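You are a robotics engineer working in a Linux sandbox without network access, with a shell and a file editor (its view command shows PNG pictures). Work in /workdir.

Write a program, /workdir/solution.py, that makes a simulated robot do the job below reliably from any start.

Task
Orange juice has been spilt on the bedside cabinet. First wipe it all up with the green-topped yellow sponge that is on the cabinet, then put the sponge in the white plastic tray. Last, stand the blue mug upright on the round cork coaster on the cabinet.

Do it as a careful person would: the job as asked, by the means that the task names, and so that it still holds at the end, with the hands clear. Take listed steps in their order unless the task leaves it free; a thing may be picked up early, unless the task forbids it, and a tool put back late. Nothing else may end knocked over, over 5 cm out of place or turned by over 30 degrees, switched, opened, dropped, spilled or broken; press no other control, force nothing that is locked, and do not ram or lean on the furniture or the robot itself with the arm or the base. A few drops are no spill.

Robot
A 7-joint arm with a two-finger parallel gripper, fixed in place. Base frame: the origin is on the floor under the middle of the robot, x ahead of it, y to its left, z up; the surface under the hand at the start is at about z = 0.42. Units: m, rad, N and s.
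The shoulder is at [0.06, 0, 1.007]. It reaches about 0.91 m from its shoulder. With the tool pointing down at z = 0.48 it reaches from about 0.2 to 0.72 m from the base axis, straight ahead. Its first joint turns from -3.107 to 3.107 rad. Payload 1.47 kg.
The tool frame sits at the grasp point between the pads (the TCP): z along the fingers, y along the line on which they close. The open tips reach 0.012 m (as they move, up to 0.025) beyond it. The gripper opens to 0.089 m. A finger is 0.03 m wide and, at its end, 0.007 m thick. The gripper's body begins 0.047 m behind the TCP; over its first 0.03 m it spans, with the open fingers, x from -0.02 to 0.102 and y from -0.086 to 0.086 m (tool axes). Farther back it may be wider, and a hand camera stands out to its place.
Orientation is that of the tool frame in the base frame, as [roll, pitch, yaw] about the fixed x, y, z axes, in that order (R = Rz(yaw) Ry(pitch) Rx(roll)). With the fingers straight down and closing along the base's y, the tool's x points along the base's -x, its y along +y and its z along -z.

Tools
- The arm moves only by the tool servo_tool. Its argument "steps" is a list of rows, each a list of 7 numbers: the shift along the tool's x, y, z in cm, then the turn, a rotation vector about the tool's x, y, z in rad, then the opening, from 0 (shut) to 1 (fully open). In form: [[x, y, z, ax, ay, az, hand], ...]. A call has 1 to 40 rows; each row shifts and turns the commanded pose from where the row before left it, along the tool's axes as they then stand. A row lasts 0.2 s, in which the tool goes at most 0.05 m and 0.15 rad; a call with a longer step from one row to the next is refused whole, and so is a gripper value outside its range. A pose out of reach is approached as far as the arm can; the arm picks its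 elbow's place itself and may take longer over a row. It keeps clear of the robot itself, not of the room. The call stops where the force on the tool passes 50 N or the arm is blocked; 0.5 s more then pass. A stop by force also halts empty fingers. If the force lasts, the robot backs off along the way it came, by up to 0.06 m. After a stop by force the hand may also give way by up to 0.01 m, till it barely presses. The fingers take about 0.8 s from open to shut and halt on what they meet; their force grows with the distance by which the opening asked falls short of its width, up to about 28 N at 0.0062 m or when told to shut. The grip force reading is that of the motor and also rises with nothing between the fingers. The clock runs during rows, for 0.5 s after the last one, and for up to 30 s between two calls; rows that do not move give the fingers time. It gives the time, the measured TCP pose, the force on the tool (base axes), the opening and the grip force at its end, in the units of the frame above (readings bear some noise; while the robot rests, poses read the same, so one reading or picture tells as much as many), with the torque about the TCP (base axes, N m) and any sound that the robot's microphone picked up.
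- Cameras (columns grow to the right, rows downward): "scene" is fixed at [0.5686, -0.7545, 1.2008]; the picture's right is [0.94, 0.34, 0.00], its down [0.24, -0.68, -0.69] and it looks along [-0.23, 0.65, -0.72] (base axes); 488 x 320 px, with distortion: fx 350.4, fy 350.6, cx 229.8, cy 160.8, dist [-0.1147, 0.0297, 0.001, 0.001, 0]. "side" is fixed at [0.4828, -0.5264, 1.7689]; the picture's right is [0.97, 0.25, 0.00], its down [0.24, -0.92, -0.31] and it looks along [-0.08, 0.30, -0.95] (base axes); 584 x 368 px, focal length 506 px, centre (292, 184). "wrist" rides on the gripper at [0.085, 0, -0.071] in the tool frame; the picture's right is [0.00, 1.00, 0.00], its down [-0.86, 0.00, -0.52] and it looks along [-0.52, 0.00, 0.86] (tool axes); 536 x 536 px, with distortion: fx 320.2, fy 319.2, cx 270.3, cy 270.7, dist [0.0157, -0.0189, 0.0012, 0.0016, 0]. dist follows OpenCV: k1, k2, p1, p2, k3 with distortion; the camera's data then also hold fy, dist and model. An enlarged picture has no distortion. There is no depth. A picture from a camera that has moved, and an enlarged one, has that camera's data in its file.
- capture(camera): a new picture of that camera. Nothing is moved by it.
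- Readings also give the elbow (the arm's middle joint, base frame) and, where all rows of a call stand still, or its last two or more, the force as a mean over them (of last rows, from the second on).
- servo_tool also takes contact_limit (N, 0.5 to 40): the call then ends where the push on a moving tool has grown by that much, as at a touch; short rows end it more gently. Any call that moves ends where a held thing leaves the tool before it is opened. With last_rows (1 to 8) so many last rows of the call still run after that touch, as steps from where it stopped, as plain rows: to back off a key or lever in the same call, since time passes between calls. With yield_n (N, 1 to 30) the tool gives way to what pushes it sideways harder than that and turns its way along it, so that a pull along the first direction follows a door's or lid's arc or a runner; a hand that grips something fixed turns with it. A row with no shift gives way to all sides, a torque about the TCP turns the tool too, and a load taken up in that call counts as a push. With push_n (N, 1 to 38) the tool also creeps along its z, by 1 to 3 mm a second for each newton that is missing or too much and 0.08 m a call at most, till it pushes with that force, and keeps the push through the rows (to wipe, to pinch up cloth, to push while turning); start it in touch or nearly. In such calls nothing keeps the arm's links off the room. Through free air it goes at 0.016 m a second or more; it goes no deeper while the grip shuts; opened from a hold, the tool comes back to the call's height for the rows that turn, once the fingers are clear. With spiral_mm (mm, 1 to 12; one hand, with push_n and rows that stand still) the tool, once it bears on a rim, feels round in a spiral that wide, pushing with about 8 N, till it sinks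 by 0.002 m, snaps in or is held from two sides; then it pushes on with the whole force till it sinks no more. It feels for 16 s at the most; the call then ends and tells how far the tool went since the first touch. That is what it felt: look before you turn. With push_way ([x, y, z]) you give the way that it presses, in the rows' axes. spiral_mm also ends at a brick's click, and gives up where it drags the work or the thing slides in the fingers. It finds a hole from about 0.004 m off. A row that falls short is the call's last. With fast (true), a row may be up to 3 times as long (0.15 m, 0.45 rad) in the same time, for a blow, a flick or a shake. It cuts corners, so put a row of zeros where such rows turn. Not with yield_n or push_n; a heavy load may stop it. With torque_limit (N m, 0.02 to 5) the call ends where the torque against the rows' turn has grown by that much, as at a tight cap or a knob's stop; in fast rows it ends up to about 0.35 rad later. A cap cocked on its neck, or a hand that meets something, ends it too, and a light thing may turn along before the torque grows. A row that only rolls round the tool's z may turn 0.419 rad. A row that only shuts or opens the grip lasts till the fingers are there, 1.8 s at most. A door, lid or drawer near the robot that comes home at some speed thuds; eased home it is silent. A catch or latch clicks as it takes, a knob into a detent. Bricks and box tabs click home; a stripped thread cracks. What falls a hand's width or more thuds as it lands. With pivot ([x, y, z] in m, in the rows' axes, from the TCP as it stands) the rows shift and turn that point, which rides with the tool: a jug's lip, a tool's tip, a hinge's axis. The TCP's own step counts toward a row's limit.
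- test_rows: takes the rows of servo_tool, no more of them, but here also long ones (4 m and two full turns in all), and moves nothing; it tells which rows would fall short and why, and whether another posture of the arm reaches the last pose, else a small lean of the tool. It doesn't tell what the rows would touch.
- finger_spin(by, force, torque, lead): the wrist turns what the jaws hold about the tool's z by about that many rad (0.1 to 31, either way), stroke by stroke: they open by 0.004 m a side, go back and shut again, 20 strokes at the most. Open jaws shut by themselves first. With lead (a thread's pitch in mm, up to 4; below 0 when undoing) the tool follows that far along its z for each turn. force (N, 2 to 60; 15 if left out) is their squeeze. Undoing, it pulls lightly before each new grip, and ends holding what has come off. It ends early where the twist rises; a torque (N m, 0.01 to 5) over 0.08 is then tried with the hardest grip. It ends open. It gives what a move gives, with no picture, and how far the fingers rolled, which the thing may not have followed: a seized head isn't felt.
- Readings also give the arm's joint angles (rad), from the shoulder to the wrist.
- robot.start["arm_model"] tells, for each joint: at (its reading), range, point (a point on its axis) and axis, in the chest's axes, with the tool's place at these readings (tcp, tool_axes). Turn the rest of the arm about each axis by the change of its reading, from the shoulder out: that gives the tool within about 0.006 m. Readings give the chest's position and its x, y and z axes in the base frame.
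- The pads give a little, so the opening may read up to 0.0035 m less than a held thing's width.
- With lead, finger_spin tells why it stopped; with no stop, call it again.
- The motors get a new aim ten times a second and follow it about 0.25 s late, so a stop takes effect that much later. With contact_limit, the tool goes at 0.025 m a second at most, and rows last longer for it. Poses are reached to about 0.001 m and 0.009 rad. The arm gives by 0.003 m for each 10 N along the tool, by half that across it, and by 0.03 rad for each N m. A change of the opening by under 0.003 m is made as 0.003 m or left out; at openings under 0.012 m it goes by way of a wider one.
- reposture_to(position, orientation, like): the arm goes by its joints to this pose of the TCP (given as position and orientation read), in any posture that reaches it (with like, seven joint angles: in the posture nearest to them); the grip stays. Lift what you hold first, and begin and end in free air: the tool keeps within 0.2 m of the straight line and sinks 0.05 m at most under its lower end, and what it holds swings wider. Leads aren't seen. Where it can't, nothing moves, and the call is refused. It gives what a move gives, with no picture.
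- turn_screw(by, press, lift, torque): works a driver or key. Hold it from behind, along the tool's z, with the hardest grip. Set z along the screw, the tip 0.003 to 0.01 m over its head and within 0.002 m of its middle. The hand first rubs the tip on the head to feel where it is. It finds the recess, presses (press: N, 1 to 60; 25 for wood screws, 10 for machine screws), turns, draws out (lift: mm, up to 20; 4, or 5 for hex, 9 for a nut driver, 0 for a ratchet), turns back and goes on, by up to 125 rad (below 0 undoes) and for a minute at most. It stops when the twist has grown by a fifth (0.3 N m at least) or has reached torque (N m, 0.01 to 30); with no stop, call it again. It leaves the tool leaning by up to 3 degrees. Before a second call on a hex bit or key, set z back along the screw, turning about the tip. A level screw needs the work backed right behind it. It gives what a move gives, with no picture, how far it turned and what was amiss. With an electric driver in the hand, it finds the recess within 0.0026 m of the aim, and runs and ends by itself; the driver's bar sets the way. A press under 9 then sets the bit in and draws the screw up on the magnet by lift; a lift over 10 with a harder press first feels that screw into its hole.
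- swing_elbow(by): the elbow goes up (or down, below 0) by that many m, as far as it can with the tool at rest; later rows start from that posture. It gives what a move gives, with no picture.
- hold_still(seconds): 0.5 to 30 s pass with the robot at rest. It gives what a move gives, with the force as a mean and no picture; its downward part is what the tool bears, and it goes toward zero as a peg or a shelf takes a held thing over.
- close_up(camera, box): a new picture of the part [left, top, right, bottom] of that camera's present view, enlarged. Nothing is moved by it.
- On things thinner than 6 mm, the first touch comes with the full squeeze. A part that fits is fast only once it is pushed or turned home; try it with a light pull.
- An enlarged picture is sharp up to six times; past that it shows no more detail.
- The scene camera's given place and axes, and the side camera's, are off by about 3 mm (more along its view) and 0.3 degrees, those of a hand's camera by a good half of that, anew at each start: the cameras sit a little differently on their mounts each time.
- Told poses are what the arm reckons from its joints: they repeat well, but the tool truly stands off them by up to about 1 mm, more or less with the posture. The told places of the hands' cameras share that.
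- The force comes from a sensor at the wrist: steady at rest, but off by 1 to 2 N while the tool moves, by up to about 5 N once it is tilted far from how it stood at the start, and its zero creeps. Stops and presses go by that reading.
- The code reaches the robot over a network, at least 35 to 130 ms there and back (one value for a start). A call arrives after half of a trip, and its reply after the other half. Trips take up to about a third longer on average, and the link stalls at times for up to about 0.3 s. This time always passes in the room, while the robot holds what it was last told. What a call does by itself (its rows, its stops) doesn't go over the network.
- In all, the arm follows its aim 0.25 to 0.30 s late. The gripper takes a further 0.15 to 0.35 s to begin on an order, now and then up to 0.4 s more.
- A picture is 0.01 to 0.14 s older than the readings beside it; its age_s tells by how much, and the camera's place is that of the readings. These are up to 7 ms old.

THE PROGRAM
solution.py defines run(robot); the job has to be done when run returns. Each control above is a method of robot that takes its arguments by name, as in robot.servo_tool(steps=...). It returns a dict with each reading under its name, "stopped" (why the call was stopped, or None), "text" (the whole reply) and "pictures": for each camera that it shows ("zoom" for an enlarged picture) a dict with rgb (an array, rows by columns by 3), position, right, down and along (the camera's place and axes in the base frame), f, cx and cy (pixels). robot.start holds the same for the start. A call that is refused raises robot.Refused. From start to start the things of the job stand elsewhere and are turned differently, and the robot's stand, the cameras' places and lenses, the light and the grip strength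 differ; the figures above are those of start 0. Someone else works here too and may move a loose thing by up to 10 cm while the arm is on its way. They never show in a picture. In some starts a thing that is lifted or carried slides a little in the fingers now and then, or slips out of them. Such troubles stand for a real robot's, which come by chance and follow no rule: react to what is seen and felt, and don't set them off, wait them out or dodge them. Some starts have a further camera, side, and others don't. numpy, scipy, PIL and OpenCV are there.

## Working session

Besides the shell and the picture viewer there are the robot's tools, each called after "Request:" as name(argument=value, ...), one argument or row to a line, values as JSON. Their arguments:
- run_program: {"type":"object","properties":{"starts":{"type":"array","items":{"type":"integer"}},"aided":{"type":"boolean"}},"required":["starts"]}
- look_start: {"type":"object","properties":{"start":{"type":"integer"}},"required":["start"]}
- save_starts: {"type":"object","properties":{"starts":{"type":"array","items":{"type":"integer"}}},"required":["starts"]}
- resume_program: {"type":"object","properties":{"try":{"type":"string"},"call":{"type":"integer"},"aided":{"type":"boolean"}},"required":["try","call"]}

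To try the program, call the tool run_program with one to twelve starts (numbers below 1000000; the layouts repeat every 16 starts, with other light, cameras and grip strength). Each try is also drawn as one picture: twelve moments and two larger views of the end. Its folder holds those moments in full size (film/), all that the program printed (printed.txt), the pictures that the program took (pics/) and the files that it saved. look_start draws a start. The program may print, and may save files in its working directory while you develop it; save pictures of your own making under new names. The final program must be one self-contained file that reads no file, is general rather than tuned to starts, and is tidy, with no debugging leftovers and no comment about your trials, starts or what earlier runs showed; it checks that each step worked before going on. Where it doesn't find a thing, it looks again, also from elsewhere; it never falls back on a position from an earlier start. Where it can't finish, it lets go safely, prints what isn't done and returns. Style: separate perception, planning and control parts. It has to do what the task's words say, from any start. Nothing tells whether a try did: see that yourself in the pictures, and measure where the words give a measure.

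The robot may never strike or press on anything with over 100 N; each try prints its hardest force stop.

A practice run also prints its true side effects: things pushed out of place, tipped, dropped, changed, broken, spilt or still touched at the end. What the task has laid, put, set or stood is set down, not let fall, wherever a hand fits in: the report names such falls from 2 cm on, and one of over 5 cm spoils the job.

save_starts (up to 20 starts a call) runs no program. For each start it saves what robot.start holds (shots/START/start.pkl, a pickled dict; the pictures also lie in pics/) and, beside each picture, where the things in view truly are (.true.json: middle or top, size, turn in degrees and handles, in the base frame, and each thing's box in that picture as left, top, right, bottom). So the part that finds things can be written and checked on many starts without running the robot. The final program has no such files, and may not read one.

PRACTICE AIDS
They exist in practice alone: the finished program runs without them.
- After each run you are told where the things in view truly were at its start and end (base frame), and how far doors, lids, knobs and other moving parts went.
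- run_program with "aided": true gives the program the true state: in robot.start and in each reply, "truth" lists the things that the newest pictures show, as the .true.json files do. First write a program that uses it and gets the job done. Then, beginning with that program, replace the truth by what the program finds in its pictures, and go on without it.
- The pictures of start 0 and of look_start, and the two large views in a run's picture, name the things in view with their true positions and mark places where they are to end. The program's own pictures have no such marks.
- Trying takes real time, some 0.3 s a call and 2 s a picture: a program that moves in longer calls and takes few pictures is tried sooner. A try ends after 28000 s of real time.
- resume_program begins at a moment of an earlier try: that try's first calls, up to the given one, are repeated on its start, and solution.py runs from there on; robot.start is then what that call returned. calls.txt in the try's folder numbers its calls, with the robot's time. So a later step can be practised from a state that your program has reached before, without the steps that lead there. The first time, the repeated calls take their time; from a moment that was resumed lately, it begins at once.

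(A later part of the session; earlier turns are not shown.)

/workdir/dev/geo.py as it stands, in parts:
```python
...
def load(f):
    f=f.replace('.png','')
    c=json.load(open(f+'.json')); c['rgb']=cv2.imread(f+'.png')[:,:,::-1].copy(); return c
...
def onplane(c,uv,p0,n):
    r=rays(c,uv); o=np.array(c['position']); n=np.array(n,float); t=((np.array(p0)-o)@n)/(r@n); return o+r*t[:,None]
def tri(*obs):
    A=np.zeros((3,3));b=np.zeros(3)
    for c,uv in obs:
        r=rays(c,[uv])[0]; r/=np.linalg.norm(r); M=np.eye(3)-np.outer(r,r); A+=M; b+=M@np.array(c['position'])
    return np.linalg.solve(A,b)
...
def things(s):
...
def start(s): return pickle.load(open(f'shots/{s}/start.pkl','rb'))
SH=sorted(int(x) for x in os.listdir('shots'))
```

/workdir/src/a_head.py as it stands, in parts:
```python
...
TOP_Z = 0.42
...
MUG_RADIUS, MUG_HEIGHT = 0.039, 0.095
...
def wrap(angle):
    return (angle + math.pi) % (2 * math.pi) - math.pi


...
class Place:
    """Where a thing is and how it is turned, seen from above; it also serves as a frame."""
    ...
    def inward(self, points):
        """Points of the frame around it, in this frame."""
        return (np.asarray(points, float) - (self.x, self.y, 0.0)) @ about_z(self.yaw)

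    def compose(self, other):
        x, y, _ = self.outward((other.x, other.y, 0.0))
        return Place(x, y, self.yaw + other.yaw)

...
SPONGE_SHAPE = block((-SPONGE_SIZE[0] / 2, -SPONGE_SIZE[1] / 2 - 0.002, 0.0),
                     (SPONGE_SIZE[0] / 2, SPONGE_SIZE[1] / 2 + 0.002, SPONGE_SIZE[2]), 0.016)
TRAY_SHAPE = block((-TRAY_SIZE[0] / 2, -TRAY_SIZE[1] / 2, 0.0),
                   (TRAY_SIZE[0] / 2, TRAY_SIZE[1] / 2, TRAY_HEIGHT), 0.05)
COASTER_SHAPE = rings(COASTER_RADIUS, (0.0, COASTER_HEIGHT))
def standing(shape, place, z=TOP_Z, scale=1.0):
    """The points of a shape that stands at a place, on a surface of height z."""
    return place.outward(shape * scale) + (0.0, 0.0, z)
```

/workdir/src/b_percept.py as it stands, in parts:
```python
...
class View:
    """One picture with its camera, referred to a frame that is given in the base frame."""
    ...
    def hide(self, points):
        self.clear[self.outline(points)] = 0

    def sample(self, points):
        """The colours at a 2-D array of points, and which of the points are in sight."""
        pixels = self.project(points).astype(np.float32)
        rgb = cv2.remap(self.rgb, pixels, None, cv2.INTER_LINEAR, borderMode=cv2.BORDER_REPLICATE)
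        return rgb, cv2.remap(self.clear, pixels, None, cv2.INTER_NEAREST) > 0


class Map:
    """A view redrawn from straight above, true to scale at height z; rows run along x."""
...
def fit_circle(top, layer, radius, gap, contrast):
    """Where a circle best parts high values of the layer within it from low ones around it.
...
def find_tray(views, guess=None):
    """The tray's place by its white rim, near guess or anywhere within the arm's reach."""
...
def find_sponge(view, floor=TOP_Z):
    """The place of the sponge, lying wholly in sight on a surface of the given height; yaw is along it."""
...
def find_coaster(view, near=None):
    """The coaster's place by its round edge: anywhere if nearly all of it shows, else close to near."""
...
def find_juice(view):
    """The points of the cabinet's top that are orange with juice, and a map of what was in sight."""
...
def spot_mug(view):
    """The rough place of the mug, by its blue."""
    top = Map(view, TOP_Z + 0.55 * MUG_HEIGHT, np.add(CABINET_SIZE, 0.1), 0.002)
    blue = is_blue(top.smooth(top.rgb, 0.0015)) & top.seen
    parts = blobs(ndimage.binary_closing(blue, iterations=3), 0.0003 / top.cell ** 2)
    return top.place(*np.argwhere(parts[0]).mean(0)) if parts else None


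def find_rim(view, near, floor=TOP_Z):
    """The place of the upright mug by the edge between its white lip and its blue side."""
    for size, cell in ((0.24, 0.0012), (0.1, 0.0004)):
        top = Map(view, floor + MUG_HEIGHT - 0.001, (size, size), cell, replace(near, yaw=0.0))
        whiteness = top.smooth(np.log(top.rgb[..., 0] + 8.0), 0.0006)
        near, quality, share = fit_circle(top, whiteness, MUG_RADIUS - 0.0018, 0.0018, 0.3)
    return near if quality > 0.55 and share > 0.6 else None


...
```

```bash
cd /workdir && cat dev/survey.py dev/t.py dev/geo.py dev/build.sh dev/sheet.py
```

```text
class Arm0:
    def __init__(self, robot):
        self.robot, self.state, self.frame = robot, robot.start, Place()
        self.opening = FULL_OPENING
    def rot(self): return about_z(-self.frame.yaw) @ Rotation.from_euler("xyz", self.state["orientation"]).as_matrix()
    def azimuth(self, pose):
        x, y, _ = self.frame.outward(pose.position); return math.atan2(y, x-0.06) - self.frame.yaw
    @property
    def pose(self):
        R = self.rot(); h = math.atan2(R[0,1], -R[1,1])
        p = Pose(*self.frame.inward(self.state["position"]), h, math.asin(R[:2,2] @ unit(h)))
        j = self.state["joint angles"]; near = self.azimuth(p) - j[4] - j[6]
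        return replace(p, heading=near + wrap(h - near))
    def go(self, *goals):
        last = self.pose; p, R = last.position, self.rot(); rows = []
        for g in goals:
            a = self.azimuth(g); g = replace(g, heading=a + wrap(g.heading - a))
            A = np.array([last.x,last.y,last.z,last.heading,last.lean]); B = np.array([g.x,g.y,g.z,g.heading,g.lean])
            n = max(1, math.ceil(np.linalg.norm((B-A)[:3])/0.04), math.ceil(np.linalg.norm((B-A)[3:])/0.135))
            for t in np.arange(1, n+1)/n:
                q = Pose(*(A+(B-A)*t))
                rows.append([*(R.T@(q.position-p)*100), *Rotation.from_matrix(R.T@q.rotation).as_rotvec(), 1.0]); p, R = q.position, q.rotation
            last = g
        rows += [[0,0,0,0,0,0,1.0]]*2
        for i in range(0, len(rows), 40):
            self.state = self.robot.servo_tool(steps=[[float(v) for v in r] for r in rows[i:i+40]])
            if self.state['stopped']: print('STOP', self.state['stopped'])
        LOG.append(self.state['joint angles'])
LOG=[]
def run(robot):
    import pickle
    arm = Arm0(robot)
    views = [View(p, Place()) for p in robot.start["pictures"].values()]
    tray, _ = find_tray(views)
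    arm.frame = replace(tray, yaw=tray.yaw if unit(tray.yaw) @ tray.xy > 0 else wrap(tray.yaw + math.pi))
    m = [t for t in robot.start['truth'] if t['name']=='mug'][0]
    mx, my, _ = arm.frame.inward(m['centre'])
    out = {}
    def cap(k): r = robot.capture(camera='wrist'); out[k] = (r['pictures']['wrist'], r['truth'], {a:b for a,b in arm.state.items() if a not in('truth','pictures')})
    p = arm.pose
    arm.go(replace(p, x=min(p.x,0.0), z=0.78), Pose(0, 0.26, 0.80, math.pi/2)); cap('s1')
    arm.go(Pose(-0.02, 0.26, 0.66, math.pi)); cap('s2')
    arm.go(Pose(0, 0.0, 0.72, 0), Pose(mx, my, 0.72, 0)); cap('m1')
    arm.go(Pose(mx+0.02, my, 0.60, 0.0, -0.25)); cap('m2')
    pickle.dump(out, open('survey.pkl','wb'))
    print(np.round(LOG,1).tolist())
import sys,time; sys.path.insert(0,'dev')
from geo import *; from core import *
def e(p,t): return None if p is None else ((p.xy-t[:2])*1000).round(1).tolist()
for s in (3,5,9,10,12,13):
    D=pickle.load(open(f'runs/009_start{s}/survey.pkl','rb')); T=things(s); t0=time.time()
    tt=Place(*T['tray'],T['yaw']); ct=tt.compose(Place(-0.005,0.01))
    I=lambda k:ct.inward([*T[k],0])
    V={k:View(D[k][0],ct) for k in D}
    cb=find_cabinet([V['s1']],Place(0.02,-0.02,0.02)); tr=find_tray([V['s1']],Place(0.02,0.02))
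    print(s,'cab',e(cb,np.zeros(2)),np.degrees(cb.yaw).round(1),'tray',e(tr,I('tray')))
    for k in ('s1','s2'):
        sp=find_sponge(V[k]); co=find_coaster(V[k])
        V[k].hide(standing(TRAY_SHAPE,tr,scale=1.03)); V[k].hide(standing(COASTER_SHAPE,co,scale=1.12)); V[k].hide(standing(SPONGE_SHAPE,sp,scale=1.15))
        j,_=find_juice(V[k])
        print('  ',k,'sp',e(sp,I('sponge')),np.degrees(wrap(2*(sp.yaw+ct.yaw-T['syaw']))/2).round(1),'co',e(co,I('coaster')),'juice',len(j),j.min(0).round(3),j.max(0).round(3))
    m=find_mug(V['m1']); m2=find_rim(V['m2'],m)
    print('   mug',e(m,I('mug')),np.degrees(wrap(m.yaw+ct.yaw-T['handle'])).round(1),e(m2,I('mug')),'%.1f'%(time.time()-t0))
for s in SH:
    T=things(s); ct=Place(*T['tray'],T['yaw']).compose(Place(-0.005,0.01)); I=lambda k:ct.inward([*T[k],0])
    v=View(start(s)['pictures']['scene'],ct)
    print(s,e(spot_mug(v),I('mug')),e(find_coaster(v),I('coaster')),e(find_sponge(v),I('sponge')),end=' | ')
import numpy as np, cv2, json
def load(f):
    f=f.replace('.png','')
    c=json.load(open(f+'.json')); c['rgb']=cv2.imread(f+'.png')[:,:,::-1].copy(); return c
def KD(c):
    return np.array([[c['f'],0,c['cx']],[0,c.get('fy',c['f']),c['cy']],[0,0,1.]]), np.array(c.get('dist',[0]*5),float)
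def Rc(c): return np.array([c['right'],c['down'],c['along']],float)
def proj(c,P):
    P=np.atleast_2d(np.array(P,float)); K,D=KD(c); q=(P-np.array(c['position']))@Rc(c).T
    return cv2.projectPoints(q,np.zeros(3),np.zeros(3),K,D)[0].reshape(-1,2)
def rays(c,uv):
    K,D=KD(c); n=cv2.undistortPoints(np.array(uv,float).reshape(-1,1,2),K,D).reshape(-1,2)
    return np.c_[n,np.ones(len(n))]@Rc(c)
def onplane(c,uv,p0,n):
    r=rays(c,uv); o=np.array(c['position']); n=np.array(n,float); t=((np.array(p0)-o)@n)/(r@n); return o+r*t[:,None]
def tri(*obs):
    A=np.zeros((3,3));b=np.zeros(3)
    for c,uv in obs:
        r=rays(c,[uv])[0]; r/=np.linalg.norm(r); M=np.eye(3)-np.outer(r,r); A+=M; b+=M@np.array(c['position'])
    return np.linalg.solve(A,b)
def ortho(c,o,ex,ey,w,h,res,grid=None):
    i,j=np.meshgrid(np.arange(w),np.arange(h))
    P=np.array(o)+i.reshape(-1,1)*res*np.array(ex)+j.reshape(-1,1)*res*np.array(ey)
    uv=proj(c,P).reshape(h,w,2).astype(np.float32)
    return cv2.remap(c['rgb'],uv[...,0],uv[...,1],cv2.INTER_CUBIC)
import pickle, glob, os
def things(s):
    T={}
    for f in glob.glob(f'shots/{s}/pics/000_*.true.json'):
        for t in json.load(open(f))['things']:
            if 'centre' in t or t['name'] not in T: T[t['name']]=t
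    co=T['coaster']; tr=T['white plastic tray']; m=T['mug']; sp=T['sponge']
    h=np.radians(m['yaw']); c=np.array(sp['corners'])[:,:2]
    e=max([c[1]-c[0],c[2]-c[1]],key=np.linalg.norm)
    return dict(coaster=np.array(co.get('centre',co.get('top'))[:2]),tray=np.array(tr['centre'][:2]),yaw=np.radians(tr['yaw']+90),
      mug=np.array(m['centre'][:2])-0.019*np.array([np.cos(h),np.sin(h)]),handle=h,sponge=np.array(sp['centre'][:2]),syaw=np.arctan2(e[1],e[0]))
def start(s): return pickle.load(open(f'shots/{s}/start.pkl','rb'))
SH=sorted(int(x) for x in os.listdir('shots'))
cd /workdir; cat src/[a-e]_*.py > dev/core.py; cat dev/core.py "$@" > solution.py
import sys,cv2,numpy as np,glob
out=sys.argv[1]; cols=int(sys.argv[2]); w=int(sys.argv[3]); fs=sys.argv[4:]
ims=[]
for f in fs:
    im=cv2.imread(f); s=w/max(im.shape[:2]); im=cv2.resize(im,None,fx=s,fy=s,interpolation=cv2.INTER_AREA if s<1 else cv2.INTER_CUBIC)
    ims.append((f,im))
H=max(i.shape[0] for _,i in ims); tiles=[]
for f,im in ims:
    c=np.zeros((H,w,3),np.uint8); c[:im.shape[0],:im.shape[1]]=im[:H,:w]
    cv2.putText(c,'/'.join(f.replace('pics/','').replace('.png','').split('/')[-2:]),(4,16),0,0.5,(0,255,255),1); tiles.append(c)
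while len(tiles)%cols: tiles.append(np.zeros((H,w,3),np.uint8))
cv2.imwrite(out,np.vstack([np.hstack(tiles[i:i+cols]) for i in range(0,len(tiles),cols)]))
```

```bash
cd /workdir && cat > dev/dump.py <<'E'
import sys,pickle,cv2,numpy as np
ims=[]
for k in sys.argv[1].split(','):
  for s in (3,5,9,10,12,13):
    D=pickle.load(open(f'runs/009_start{s}/survey.pkl','rb'))
    ims.append(np.asarray(D[k][0]['rgb'])[:,:,::-1])
cv2.imwrite('dev/o.png',np.vstack([np.hstack(ims[i:i+3]) for i in range(0,len(ims),3)]))
E
python dev/dump.py m1
```

```text
(no output)
```

View /workdir/dev/o.png

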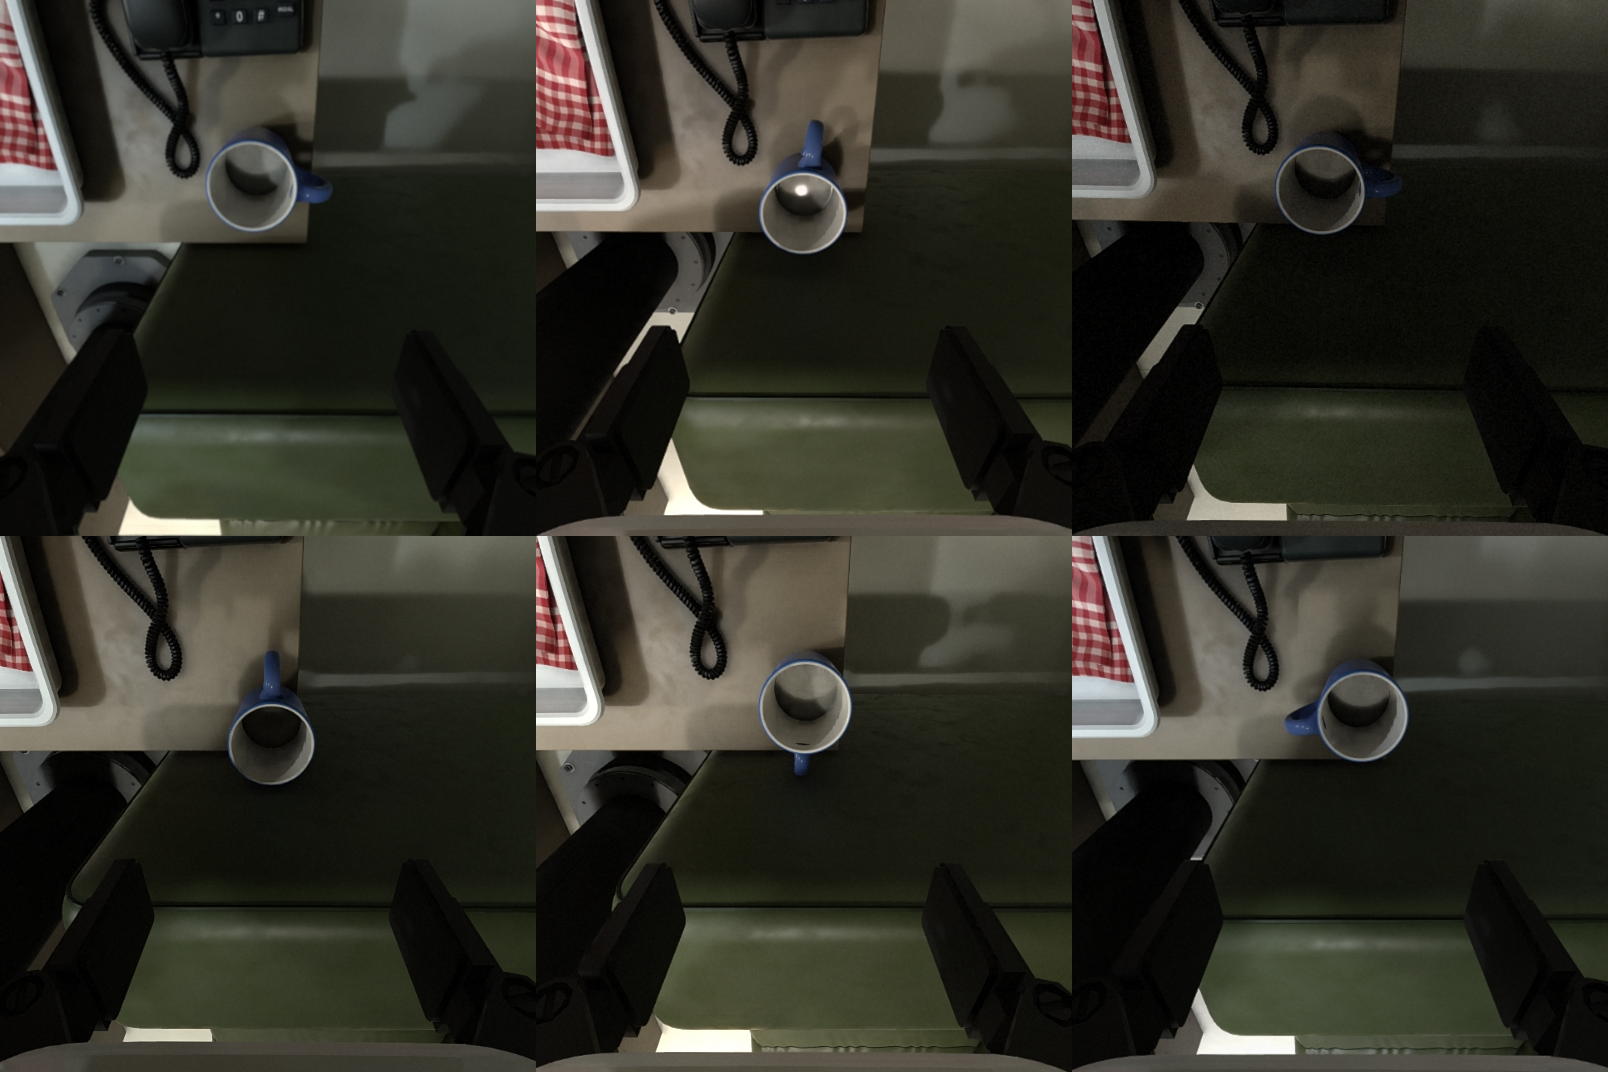

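```bash
cd /workdir && sh dev/build.sh && cat > dev/t2.py <<'E'
import sys,time; sys.path.insert(0,'dev')
from geo import *; from core import *
def e(p,t): return None if p is None else ((p.xy-t[:2])*1000).round(1).tolist()
tiles=[]
for s in (3,5,9,10,12,13):
    D=pickle.load(open(f'runs/009_start{s}/survey.pkl','rb')); T=things(s); t0=time.time()
    tt=Place(*T['tray'],T['yaw']); ct=tt.compose(Place(-0.005,0.01))
    I=lambda k:ct.inward([*T[k],0])
    V={k:View(D[k][0],ct) for k in D}
    row=[]
    for k in ('m1','m2'):
        r=spot_mug(V[k]); print(s,k,'spot',e(r,I('mug')))
        top=Map(V[k],TOP_Z+MUG_HEIGHT-0.001,(0.16,0.16),0.0006,Place(*I('mug')[:2]))
        im=(np.clip(top.rgb/160,0,1)**0.7*255).astype(np.uint8)[:,:,::-1].copy()
        row.append(im)
        rr=np.arange(0.030,0.045,0.001); ang=np.arange(48)*np.pi/24
        P=np.array([[[I('mug')[0]+r*np.cos(a),I('mug')[1]+r*np.sin(a),TOP_Z+MUG_HEIGHT-0.001] for a in ang] for r in rr])
        c,_=V[k].sample(P); print('   ',np.median(c,1)[:,[0,2]].round().astype(int).tolist())
    tiles.append(np.vstack(row))
cv2.imwrite('dev/o.png',np.hstack(tiles))
E
python dev/t2.py
```

```text
3 m1 spot [-14.3, -56.4]
    [[77, 70], [80, 75], [85, 80], [90, 82], [94, 87], [108, 103], [118, 120], [108, 123], [100, 114], [111, 123], [97, 114], [95, 101], [84, 91], [72, 76], [72, 65]]
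3 m2 spot [8.2, -23.3]
    [[75, 69], [76, 69], [77, 69], [78, 71], [90, 83], [125, 121], [120, 126], [100, 123], [96, 118], [97, 116], [105, 121], [101, 99], [75, 84], [56, 78], [40, 67]]
5 m1 spot [47.5, -8.4]
    [[105, 88], [103, 89], [107, 92], [109, 96], [111, 95], [115, 96], [141, 125], [167, 161], [123, 134], [62, 87], [38, 57], [29, 45], [27, 34], [25, 25], [29, 25]]
5 m2 spot [25.4, 1.1]
    [[82, 69], [82, 69], [82, 69], [83, 70], [84, 70], [86, 70], [149, 143], [153, 158], [146, 142], [92, 135], [43, 78], [18, 39], [13, 11], [14, 10], [15, 9]]
9 m1 spot [-2.6, -56.3]
    [[40, 31], [42, 34], [47, 37], [48, 37], [52, 40], [57, 45], [71, 60], [96, 89], [103, 104], [51, 73], [25, 43], [16, 28], [21, 26], [22, 22], [21, 19]]
9 m2 spot [15.3, -19.8]
    [[34, 26], [35, 27], [36, 28], [36, 28], [35, 27], [42, 31], [64, 55], [92, 85], [88, 89], [62, 75], [20, 47], [12, 26], [8, 17], [8, 7], [7, 7]]
10 m1 spot [47.4, -1.3]
    [[52, 40], [52, 41], [52, 41], [55, 44], [59, 48], [63, 56], [54, 49], [38, 37], [51, 51], [45, 74], [27, 36], [16, 24], [16, 18], [15, 15], [16, 14]]
10 m2 spot [27.9, 0.5]
    [[66, 56], [67, 57], [66, 57], [69, 59], [74, 67], [88, 77], [107, 101], [78, 78], [84, 94], [47, 83], [9, 20], [11, 8], [11, 7], [11, 7], [12, 8]]
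12 m1 spot None
    [[107, 89], [106, 87], [105, 87], [102, 84], [112, 95], [106, 107], [89, 85], [86, 73], [84, 70], [71, 74], [70, 87], [69, 66], [65, 62], [57, 58], [46, 49]]
12 m2 spot [21.8, 11.2]
    [[69, 55], [69, 55], [70, 56], [75, 60], [98, 91], [78, 77], [77, 72], [74, 64], [71, 60], [69, 62], [55, 82], [44, 81], [37, 60], [30, 50], [25, 37]]
13 m1 spot [-12.1, 55.8]
    [[74, 67], [79, 70], [82, 74], [84, 74], [83, 74], [94, 85], [114, 112], [107, 118], [100, 105], [65, 95], [34, 54], [26, 36], [24, 29], [30, 29], [28, 29]]
13 m2 spot [12.7, 22.8]
    [[71, 64], [71, 63], [71, 65], [73, 66], [75, 70], [98, 89], [141, 131], [163, 162], [161, 168], [96, 117], [26, 62], [17, 19], [18, 14], [20, 14], [19, 14]]
```

View /workdir/dev/o.png

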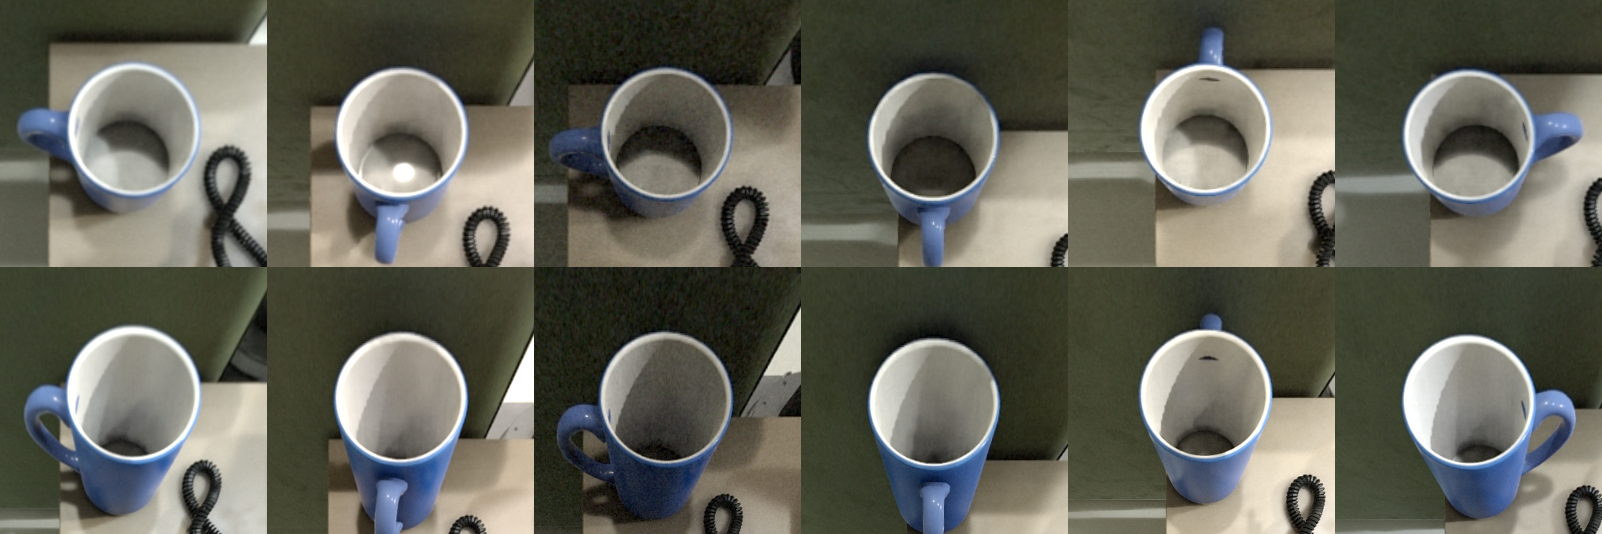

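```bash
cd /workdir && python - <<'E'
import re
p='src/b_percept.py'; s=open(p).read()
s=s.replace("fit_circle(top, whiteness, MUG_RADIUS - 0.0018, 0.0018, 0.3)","fit_circle(top, whiteness, MUG_RADIUS - 0.0005, 0.0016, 0.3)")
s=s.replace("for size, cell in ((0.24, 0.0012), (0.1, 0.0004)):","for size, cell in ((0.25, 0.0008), (0.1, 0.0003)):")
s=s.replace("0.0003 / top.cell ** 2)","0.0001 / top.cell ** 2)")
open(p,'w').write(s)
E
sh dev/build.sh && python dev/t.py
```

```text
3 cab [-0.0, -4.1] -0.4 tray [-2.0, 3.0]
   s1 sp [-1.7, -1.7] -0.0 co [-1.0, 0.0] juice 1429 [-0.14   0.124] [0.16  0.304]
   s2 sp [1.3, -4.0] -0.0 co [1.0, -0.8] juice 1343 [-0.136  0.212] [-0.054  0.302]
   mug [-2.6, 0.4] -2.0 [-3.4, 0.4] 0.6
5 cab [-0.1, 3.9] 0.1 tray [-3.0, 8.0]
   s1 sp [-0.5, 0.8] 0.0 co [-1.2, 1.8] juice 1435 [-0.138  0.212] [-0.054  0.306]
   s2 sp [0.3, 0.0] 0.0 co [-1.2, 1.0] juice 1336 [-0.136  0.214] [-0.056  0.304]
   mug [-0.5, 0.7] -1.0 [-1.0, 0.4] 0.5
9 cab [2.0, -4.0] -0.4 tray [-0.0, 3.0]
   s1 sp [1.8, -2.3] 0.0 co [0.8, -1.2] juice 1462 [-0.188 -0.084] [-0.052  0.304]
   s2 sp [0.3, -2.3] 0.0 co [-0.0, -2.0] juice 1366 [-0.136  0.212] [-0.054  0.302]
   mug [0.1, -0.6] -2.0 [-0.7, -0.9] 0.5
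10 cab [5.9, 2.0] 0.1 tray [3.0, 8.0]
   s1 sp [2.3, 1.3] 0.1 co [1.2, 1.8] juice 1416 [-0.134  0.212] [-0.052  0.306]
   s2 sp [0.1, 1.3] 0.1 co [-0.8, 1.0] juice 1330 [-0.136  0.214] [-0.054  0.304]
   mug [2.3, -0.8] 1.0 [2.0, 0.0] 0.6
12 cab [-0.1, -0.1] -0.4 tray [-3.0, 5.0]
   s1 sp [-2.5, 0.0] 0.6 co [-2.2, 1.0] juice 1591 [-0.14   0.212] [-0.054  0.334]
   s2 sp [0.5, 0.0] 0.6 co [-1.0, -0.2] juice 1456 [-0.136  0.212] [-0.054  0.332]
   mug [-3.3, 2.4] 0.0 [-3.3, 2.7] 0.5
13 cab [3.9, -0.0] 0.1 tray [-0.0, 5.0]
   s1 sp [1.4, 0.5] 0.1 co [1.0, 2.0] juice 1408 [-0.136  0.214] [-0.054  0.306]
   s2 sp [0.9, -1.0] 0.6 co [0.2, 0.0] juice 1320 [-0.136  0.212] [-0.056  0.302]
   mug [1.5, 0.9] 2.0 [0.7, 0.6] 0.5
0 [16.7, -21.9] [-7.2, 2.0] None | 1 [-5.3, 31.1] [4.0, -0.2] [4.7, -0.8] | 2 [-6.5, -29.8] None None | 3 [-3.9, -40.1] [-5.0, -6.8] None | 4 [-8.4, 26.1] [-6.8, -4.0] [-4.3, -3.2] | 5 [7.4, 21.3] [4.8, -3.0] [4.8, -4.5] | 6 [-10.9, 23.0] [-8.2, -0.8] [-8.0, -0.3] | 7 [-17.2, 33.0] [-0.0, 8.0] [-0.5, 6.8] | 8 [-62.4, 10.9] [-9.0, -5.2] [-8.7, -4.2] | 9 [0.7, -41.3] None None | 10 [10.5, 20.6] [-2.0, -5.0] [-1.3, -5.7] | 11 [-6.2, 33.6] [-2.0, 5.2] [0.3, 4.5] | 12 [-13.3, 16.5] [-3.0, -3.0] [-2.5, -3.7] | 13 [-1.0, -37.9] [-4.2, -16.0] [-2.6, -9.9] | 14 [2.0, 27.6] [9.8, 3.2] [10.0, 0.8] | 15 None [-6.0, 4.8] [-6.3, 4.8] | 16 [2.8, 21.5] [-2.0, -4.0] [-0.5, -5.2] | 17 [-11.0, 24.7] [-5.2, 1.0] [-4.3, -0.8] | 18 [26.7, 6.3] [1.2, 5.0] [1.8, 1.5] | 19 [-12.7, 25.4] [-4.2, -3.2] [-3.9, -4.0] | 20 [8.4, -48.0] [-0.0, -4.0] [1.5, -5.0] | 21 [-5.8, -23.8] [-8.0, 5.0] None | 22 [-7.1, 36.2] [0.2, 3.2] [0.8, 4.0] | 23 [-59.7, -10.9] [-7.2, 6.0] [-6.5, 10.5] | 24 [-11.5, 20.9] [6.2, -4.8] [6.3, -4.3] | 25 [-3.0, 19.0] [-0.8, -2.0] [1.0, -6.0] | 26 [60.0, 2.6] [4.8, 6.2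] [4.4, 5.1] | 27 [11.4, -36.2] None None | 28 [5.2, -27.7] [7.8, 9.8] [7.2, 9.8] | 29 [15.8, -31.1] [7.8, 12.0] [7.1, 13.7] | 30 [-0.6, 31.7] [3.0, 2.8] [4.0, -0.8] | 31 [49.8, 14.2] [-10.0, -10.0] [-7.0, -5.0] | 35 [-17.5, -38.5] [-7.4, -2.8] None | 47 [-16.3, -30.2] [-4.8, -2.8] None | 51 [-0.3, 21.9] [-3.0, -2.0] [-2.4, -4.7] | 67 [5.7, 29.8] [-1.0, 2.0] [-0.2, 0.5] | 
```

```bash
cd /workdir && cat > dev/t2.py <<'E'
import sys,time; sys.path.insert(0,'dev')
from geo import *; from core import *
tiles=[]
for s in (3,9,12):
    D=pickle.load(open(f'runs/009_start{s}/survey.pkl','rb')); T=things(s); t0=time.time()
    tt=Place(*T['tray'],T['yaw']); ct=tt.compose(Place(-0.005,0.01))
    V={k:View(D[k][0],ct) for k in D}
    tr=find_tray([V['s1']],Place(0.02,0.02))
    for k in ('s1','s2'):
        sp=find_sponge(V[k]); co=find_coaster(V[k])
        V[k].hide(standing(TRAY_SHAPE,tr,scale=1.03)); V[k].hide(standing(COASTER_SHAPE,co,scale=1.12)); V[k].hide(standing(SPONGE_SHAPE,sp,scale=1.15))
        j,top=find_juice(V[k])
        im=(np.clip(top.rgb/200,0,1)**0.7*255).astype(np.uint8)[:,:,::-1].copy()
        im[~top.seen]//=2
        im2=im.copy()
        ij=np.round(j/top.cell).astype(int)+top.half; im2[ij[:,0],ij[:,1]]=(255,0,255)
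        tiles.append(np.hstack([im,im2]))
cv2.imwrite('dev/o.png',np.vstack([np.hstack(tiles[i:i+2]) for i in range(0,6,2)]))
E
python dev/t2.py
```

```text
(no output)
```

View /workdir/dev/o.png

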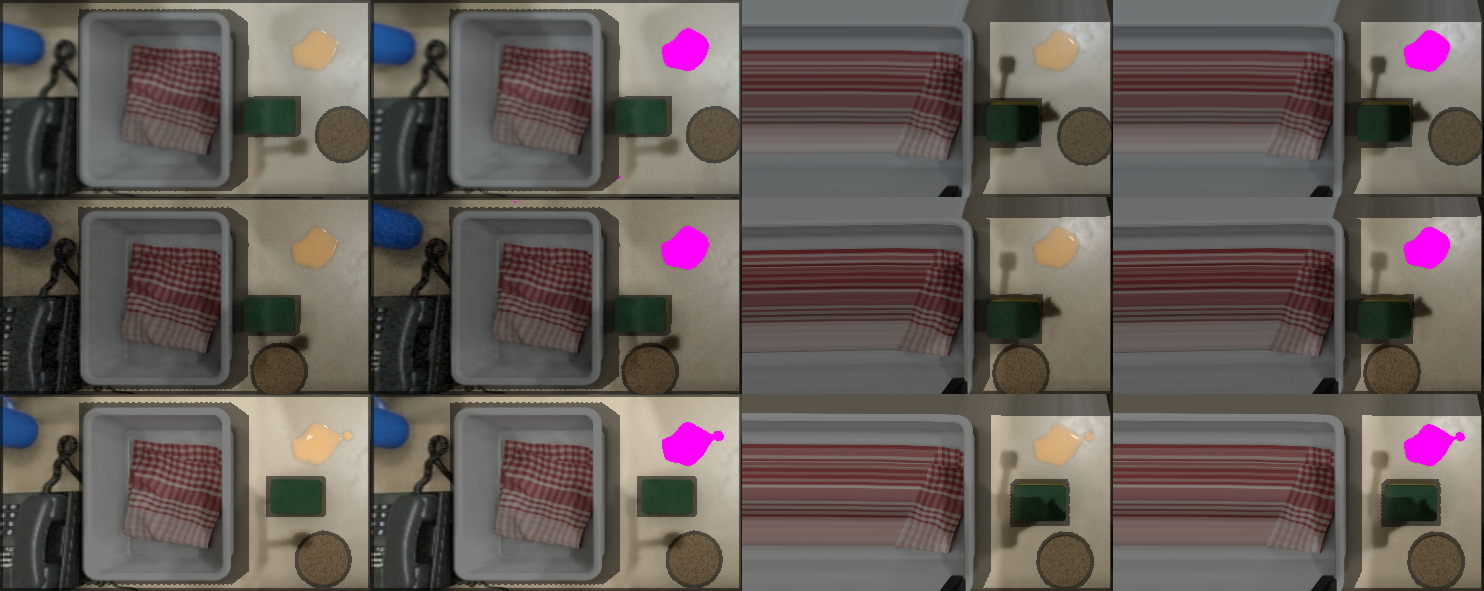

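```bash
cd /workdir && python dev/sheet.py dev/o.png 2 780 shots/0/pics/000_scene.png shots/0/pics/000_side.png shots/3/pics/000_scene.png shots/4/pics/000_scene.png && cat > dev/t2.py <<'E'
import sys,time; sys.path.insert(0,'dev')
from geo import *; from core import *
for s in SH:
    T=things(s); ct=Place(*T['tray'],T['yaw']).compose(Place(-0.005,0.01)); I=lambda k:ct.inward([*T[k],0])[:2].round(3)
    st=start(s)
    print(s,'sh',ct.inward([0.06,0,0])[:2].round(2),'tcp',ct.inward(st['position']).round(2),'sp',I('sponge'),round(np.degrees(wrap(2*(T['syaw']-ct.yaw))/2)),'co',I('coaster'),'mug',I('mug'),round(np.degrees(wrap(T['handle']-ct.yaw))))
print(start(0)['arm_model'])
E
python dev/t2.py
```

```text
0 sh [-0.44  0.08] tcp [0.02 0.19 0.71] sp [0.035 0.18 ] -90 co [0.14  0.226] mug [-0.116 -0.329] 13
1 sh [-0.44  0.08] tcp [-0.07 -0.02  0.73] sp [0.035 0.18 ] -90 co [0.15  0.319] mug [-0.125 -0.299] -90
2 sh [-0.38  0.08] tcp [-0.03  0.12  0.76] sp [0.035 0.18 ] -90 co [0.134 0.243] mug [-0.125 -0.299] -90
3 sh [-0.6   0.04] tcp [-0.27  0.22  0.73] sp [0.035 0.18 ] -90 co [0.072 0.316] mug [-0.096 -0.309] -100
4 sh [-0.34  0.08] tcp [ 0.06 -0.14  0.73] sp [0.003 0.18 ] -6 co [0.15  0.312] mug [-0.125 -0.299] -90
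5 sh [-0.34  0.08] tcp [0.04 0.16 0.71] sp [0.035 0.18 ] -90 co [0.042 0.301] mug [-0.137 -0.3  ] -9
6 sh [-0.38  0.08] tcp [-0.03 -0.08  0.75] sp [0.048 0.182] 11 co [0.093 0.322] mug [-0.125 -0.299] -90
7 sh [-0.44  0.08] tcp [-0.02  0.11  0.77] sp [0.035 0.18 ] -90 co [0.046 0.298] mug [-0.115 -0.323] -164
8 sh [-0.44  0.08] tcp [-0.07  0.26  0.77] sp [0.086 0.199] 20 co [0.067 0.316] mug [-0.08  -0.332] 167
9 sh [-0.34  0.08] tcp [0.03 0.39 0.73] sp [0.035 0.18 ] -90 co [0.15 0.19] mug [-0.125 -0.299] -90
10 sh [-0.38  0.08] tcp [-0.2   0.34  0.75] sp [0.083 0.179] -6 co [0.064 0.289] mug [-0.155 -0.344] -1
11 sh [-0.38  0.08] tcp [ 0.05 -0.06  0.74] sp [0.035 0.18 ] -90 co [0.148 0.274] mug [-0.062 -0.301] -85
12 sh [-0.44  0.08] tcp [-0.16 -0.15  0.7 ] sp [0.01  0.228] 89 co [0.135 0.275] mug [-0.121 -0.332] 176
13 sh [-0.38  0.08] tcp [ 0.   -0.03  0.78] sp [0.091 0.183] 6 co [0.141 0.306] mug [-0.118 -0.337] 102
14 sh [-0.38  0.08] tcp [-0.02 -0.04  0.7 ] sp [0.035 0.18 ] -90 co [0.037 0.314] mug [-0.125 -0.299] -90
15 sh [-0.38  0.08] tcp [0.02 0.06 0.71] sp [0.022 0.173] -3 co [0.03  0.286] mug [-0.117 -0.322] 17
16 sh [-0.44  0.08] tcp [-0.17 -0.27  0.73] sp [0.035 0.18 ] -90 co [0.14  0.226] mug [-0.116 -0.329] 13
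17 sh [-0.44  0.08] tcp [-0.06 -0.09  0.76] sp [0.035 0.18 ] -90 co [0.15  0.319] mug [-0.125 -0.299] -90
18 sh [-0.38  0.08] tcp [-0.03  0.15  0.7 ] sp [0.035 0.18 ] -90 co [0.134 0.243] mug [-0.125 -0.299] -90
19 sh [-0.6   0.04] tcp [-0.27 -0.17  0.69] sp [0.035 0.18 ] -90 co [0.072 0.316] mug [-0.096 -0.309] -100
20 sh [-0.34  0.08] tcp [0.03 0.15 0.76] sp [0.003 0.18 ] -6 co [0.15  0.312] mug [-0.125 -0.299] -90
21 sh [-0.34  0.08] tcp [-0.04  0.3   0.77] sp [0.035 0.18 ] -90 co [0.042 0.301] mug [-0.137 -0.3  ] -9
22 sh [-0.38  0.08] tcp [-0.09 -0.08  0.73] sp [0.048 0.182] 11 co [0.093 0.322] mug [-0.125 -0.299] -90
23 sh [-0.44  0.08] tcp [-0.09  0.13  0.71] sp [0.035 0.18 ] -90 co [0.046 0.298] mug [-0.115 -0.323] -164
24 sh [-0.44  0.08] tcp [-0.14 -0.15  0.73] sp [0.086 0.199] 20 co [0.067 0.316] mug [-0.08  -0.332] 167
25 sh [-0.34  0.08] tcp [-0.08  0.31  0.77] sp [0.035 0.18 ] -90 co [0.15 0.19] mug [-0.125 -0.299] -90
26 sh [-0.38  0.08] tcp [-0.1   0.43  0.79] sp [0.083 0.179] -6 co [0.064 0.289] mug [-0.155 -0.344] -1
27 sh [-0.38  0.08] tcp [-0.08  0.3   0.74] sp [0.035 0.18 ] -90 co [0.148 0.274] mug [-0.062 -0.301] -85
28 sh [-0.44  0.08] tcp [-0.15  0.22  0.78] sp [0.01  0.228] 89 co [0.135 0.275] mug [-0.121 -0.332] 176
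29 sh [-0.38  0.08] tcp [-0.02 -0.15  0.73] sp [0.091 0.183] 6 co [0.141 0.306] mug [-0.118 -0.336] 102
30 sh [-0.38  0.08] tcp [-0.01  0.18  0.74] sp [0.035 0.18 ] -90 co [0.037 0.314] mug [-0.125 -0.299] -90
31 sh [-0.38  0.08] tcp [-0.02  0.36  0.76] sp [0.022 0.173] -3 co [0.03  0.286] mug [-0.117 -0.322] 17
35 sh [-0.6   0.04] tcp [-0.27  0.14  0.74] sp [0.035 0.18 ] -90 co [0.072 0.316] mug [-0.096 -0.309] -100
47 sh [-0.38  0.08] tcp [-0.01 -0.08  0.74] sp [0.022 0.173] -3 co [0.03  0.286] mug [-0.117 -0.322] 17
51 sh [-0.6   0.04] tcp [-0.23 -0.11  0.76] sp [0.035 0.18 ] -90 co [0.072 0.316] mug [-0.096 -0.309] -100
67 sh [-0.6   0.04] tcp [-0.13 -0.3   0.76] sp [0.035 0.18 ] -90 co [0.072 0.316] mug [-0.096 -0.309] -100
{'at': [-0.38921, 0.59341, 0.59359, 2.20592, -0.6737, 0.52569, -2.41746], 'range': [[-3.05433, 3.05433], [-2.02458, 2.05949], [-3.05433, 3.05433], [-0.05236, 3.15905], [-3.05433, 3.05433], [-1.65806, 3.10669], [-3.05433, 3.05433]], 'point': [[0.06, 0.0, 0.0], [0.06, 0.0, 0.0], [0.2116, -0.0622, 0.2429], [0.2561, -0.0487, 0.2186], [0.4561, 0.0638, -0.0473], [0.4561, 0.0638, -0.0473], [0.513, 0.1141, -0.1443]], 'axis': [[0.0, 0.0, 1.0], [0.3795, 0.9252, 0.0], [0.5174, -0.2122, 0.829], [-0.1144, 0.9429, 0.3128], [0.3757, 0.3326, -0.865], [-0.6632, 0.7485, -0.0003], [0.0001, -0.0002, -1.0]], 'slides': [False, False, False, False, False, False, False], 'tcp': [0.513, 0.1141, -0.2941], 'tool_axes': [[-1.0, -0.0009, -0.0001], [-0.0009, 1.0, -0.0002], [0.0001, -0.0002, -1.0]]}
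```

View /workdir/dev/o.png

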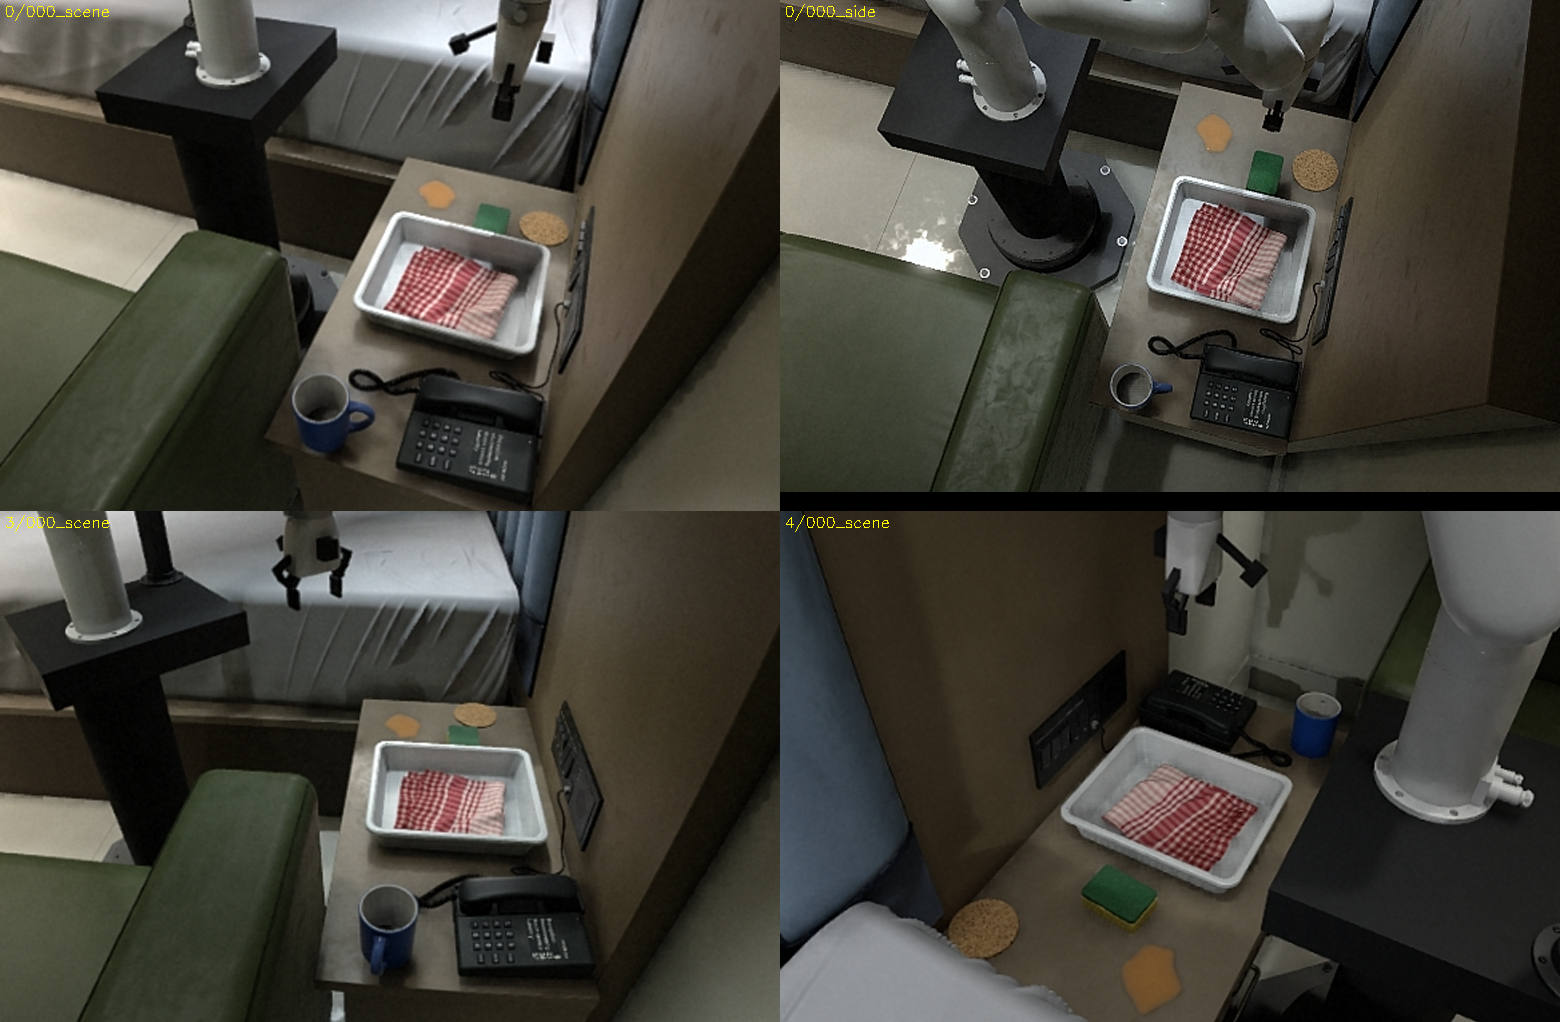

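```bash
cd /workdir && cat > dev/t2.py <<'E'
import sys,time; sys.path.insert(0,'dev')
from geo import *
a=load('shots/0/pics/000_scene'); b=load('shots/0/pics/000_side')
k=488/780; m=584/780
for p,q in (((96,94),(98,128)),((250,121),(268,170))):
    print(tri((a,np.array(p)*k),(b,np.array(q)*m)).round(3))
print(onplane(a,[np.array((337,28))*k],(0,0,0.74),(0,0,1)))
print(onplane(a,[np.array((250,143))*k],(0.16,0,0),(1,0,0)))
E
python dev/t2.py; cat runs/009_start3/printed.txt | head; cat runs/009_start3/calls.txt | cut -c1-200 | head -20; grep -il "test_rows" runs/*/calls.txt
```

```text
[-0.144 -0.123  0.732]
[ 0.162 -0.128  0.741]
[[0.15580357 0.22235007 0.74      ]]
[[ 0.16       -0.14532931  0.71108987]]
[[1.2, 0.8, -0.1, 1.4, 0.1, 1.0, -1.3], [1.0, 1.0, 0.2, 1.5, -0.2, 0.7, -2.7], [0.5, 0.9, -0.5, 1.5, 0.5, 0.8, -0.9], [0.4, 1.4, -0.5, 0.8, 0.4, 1.1, -0.7]]
1 3.8 s servo_tool
2 3.9 s capture
3 7.4 s servo_tool
4 7.6 s capture
5 15.2 s servo_tool
6 15.4 s capture
7 17.0 s servo_tool
8 17.2 s capture
```

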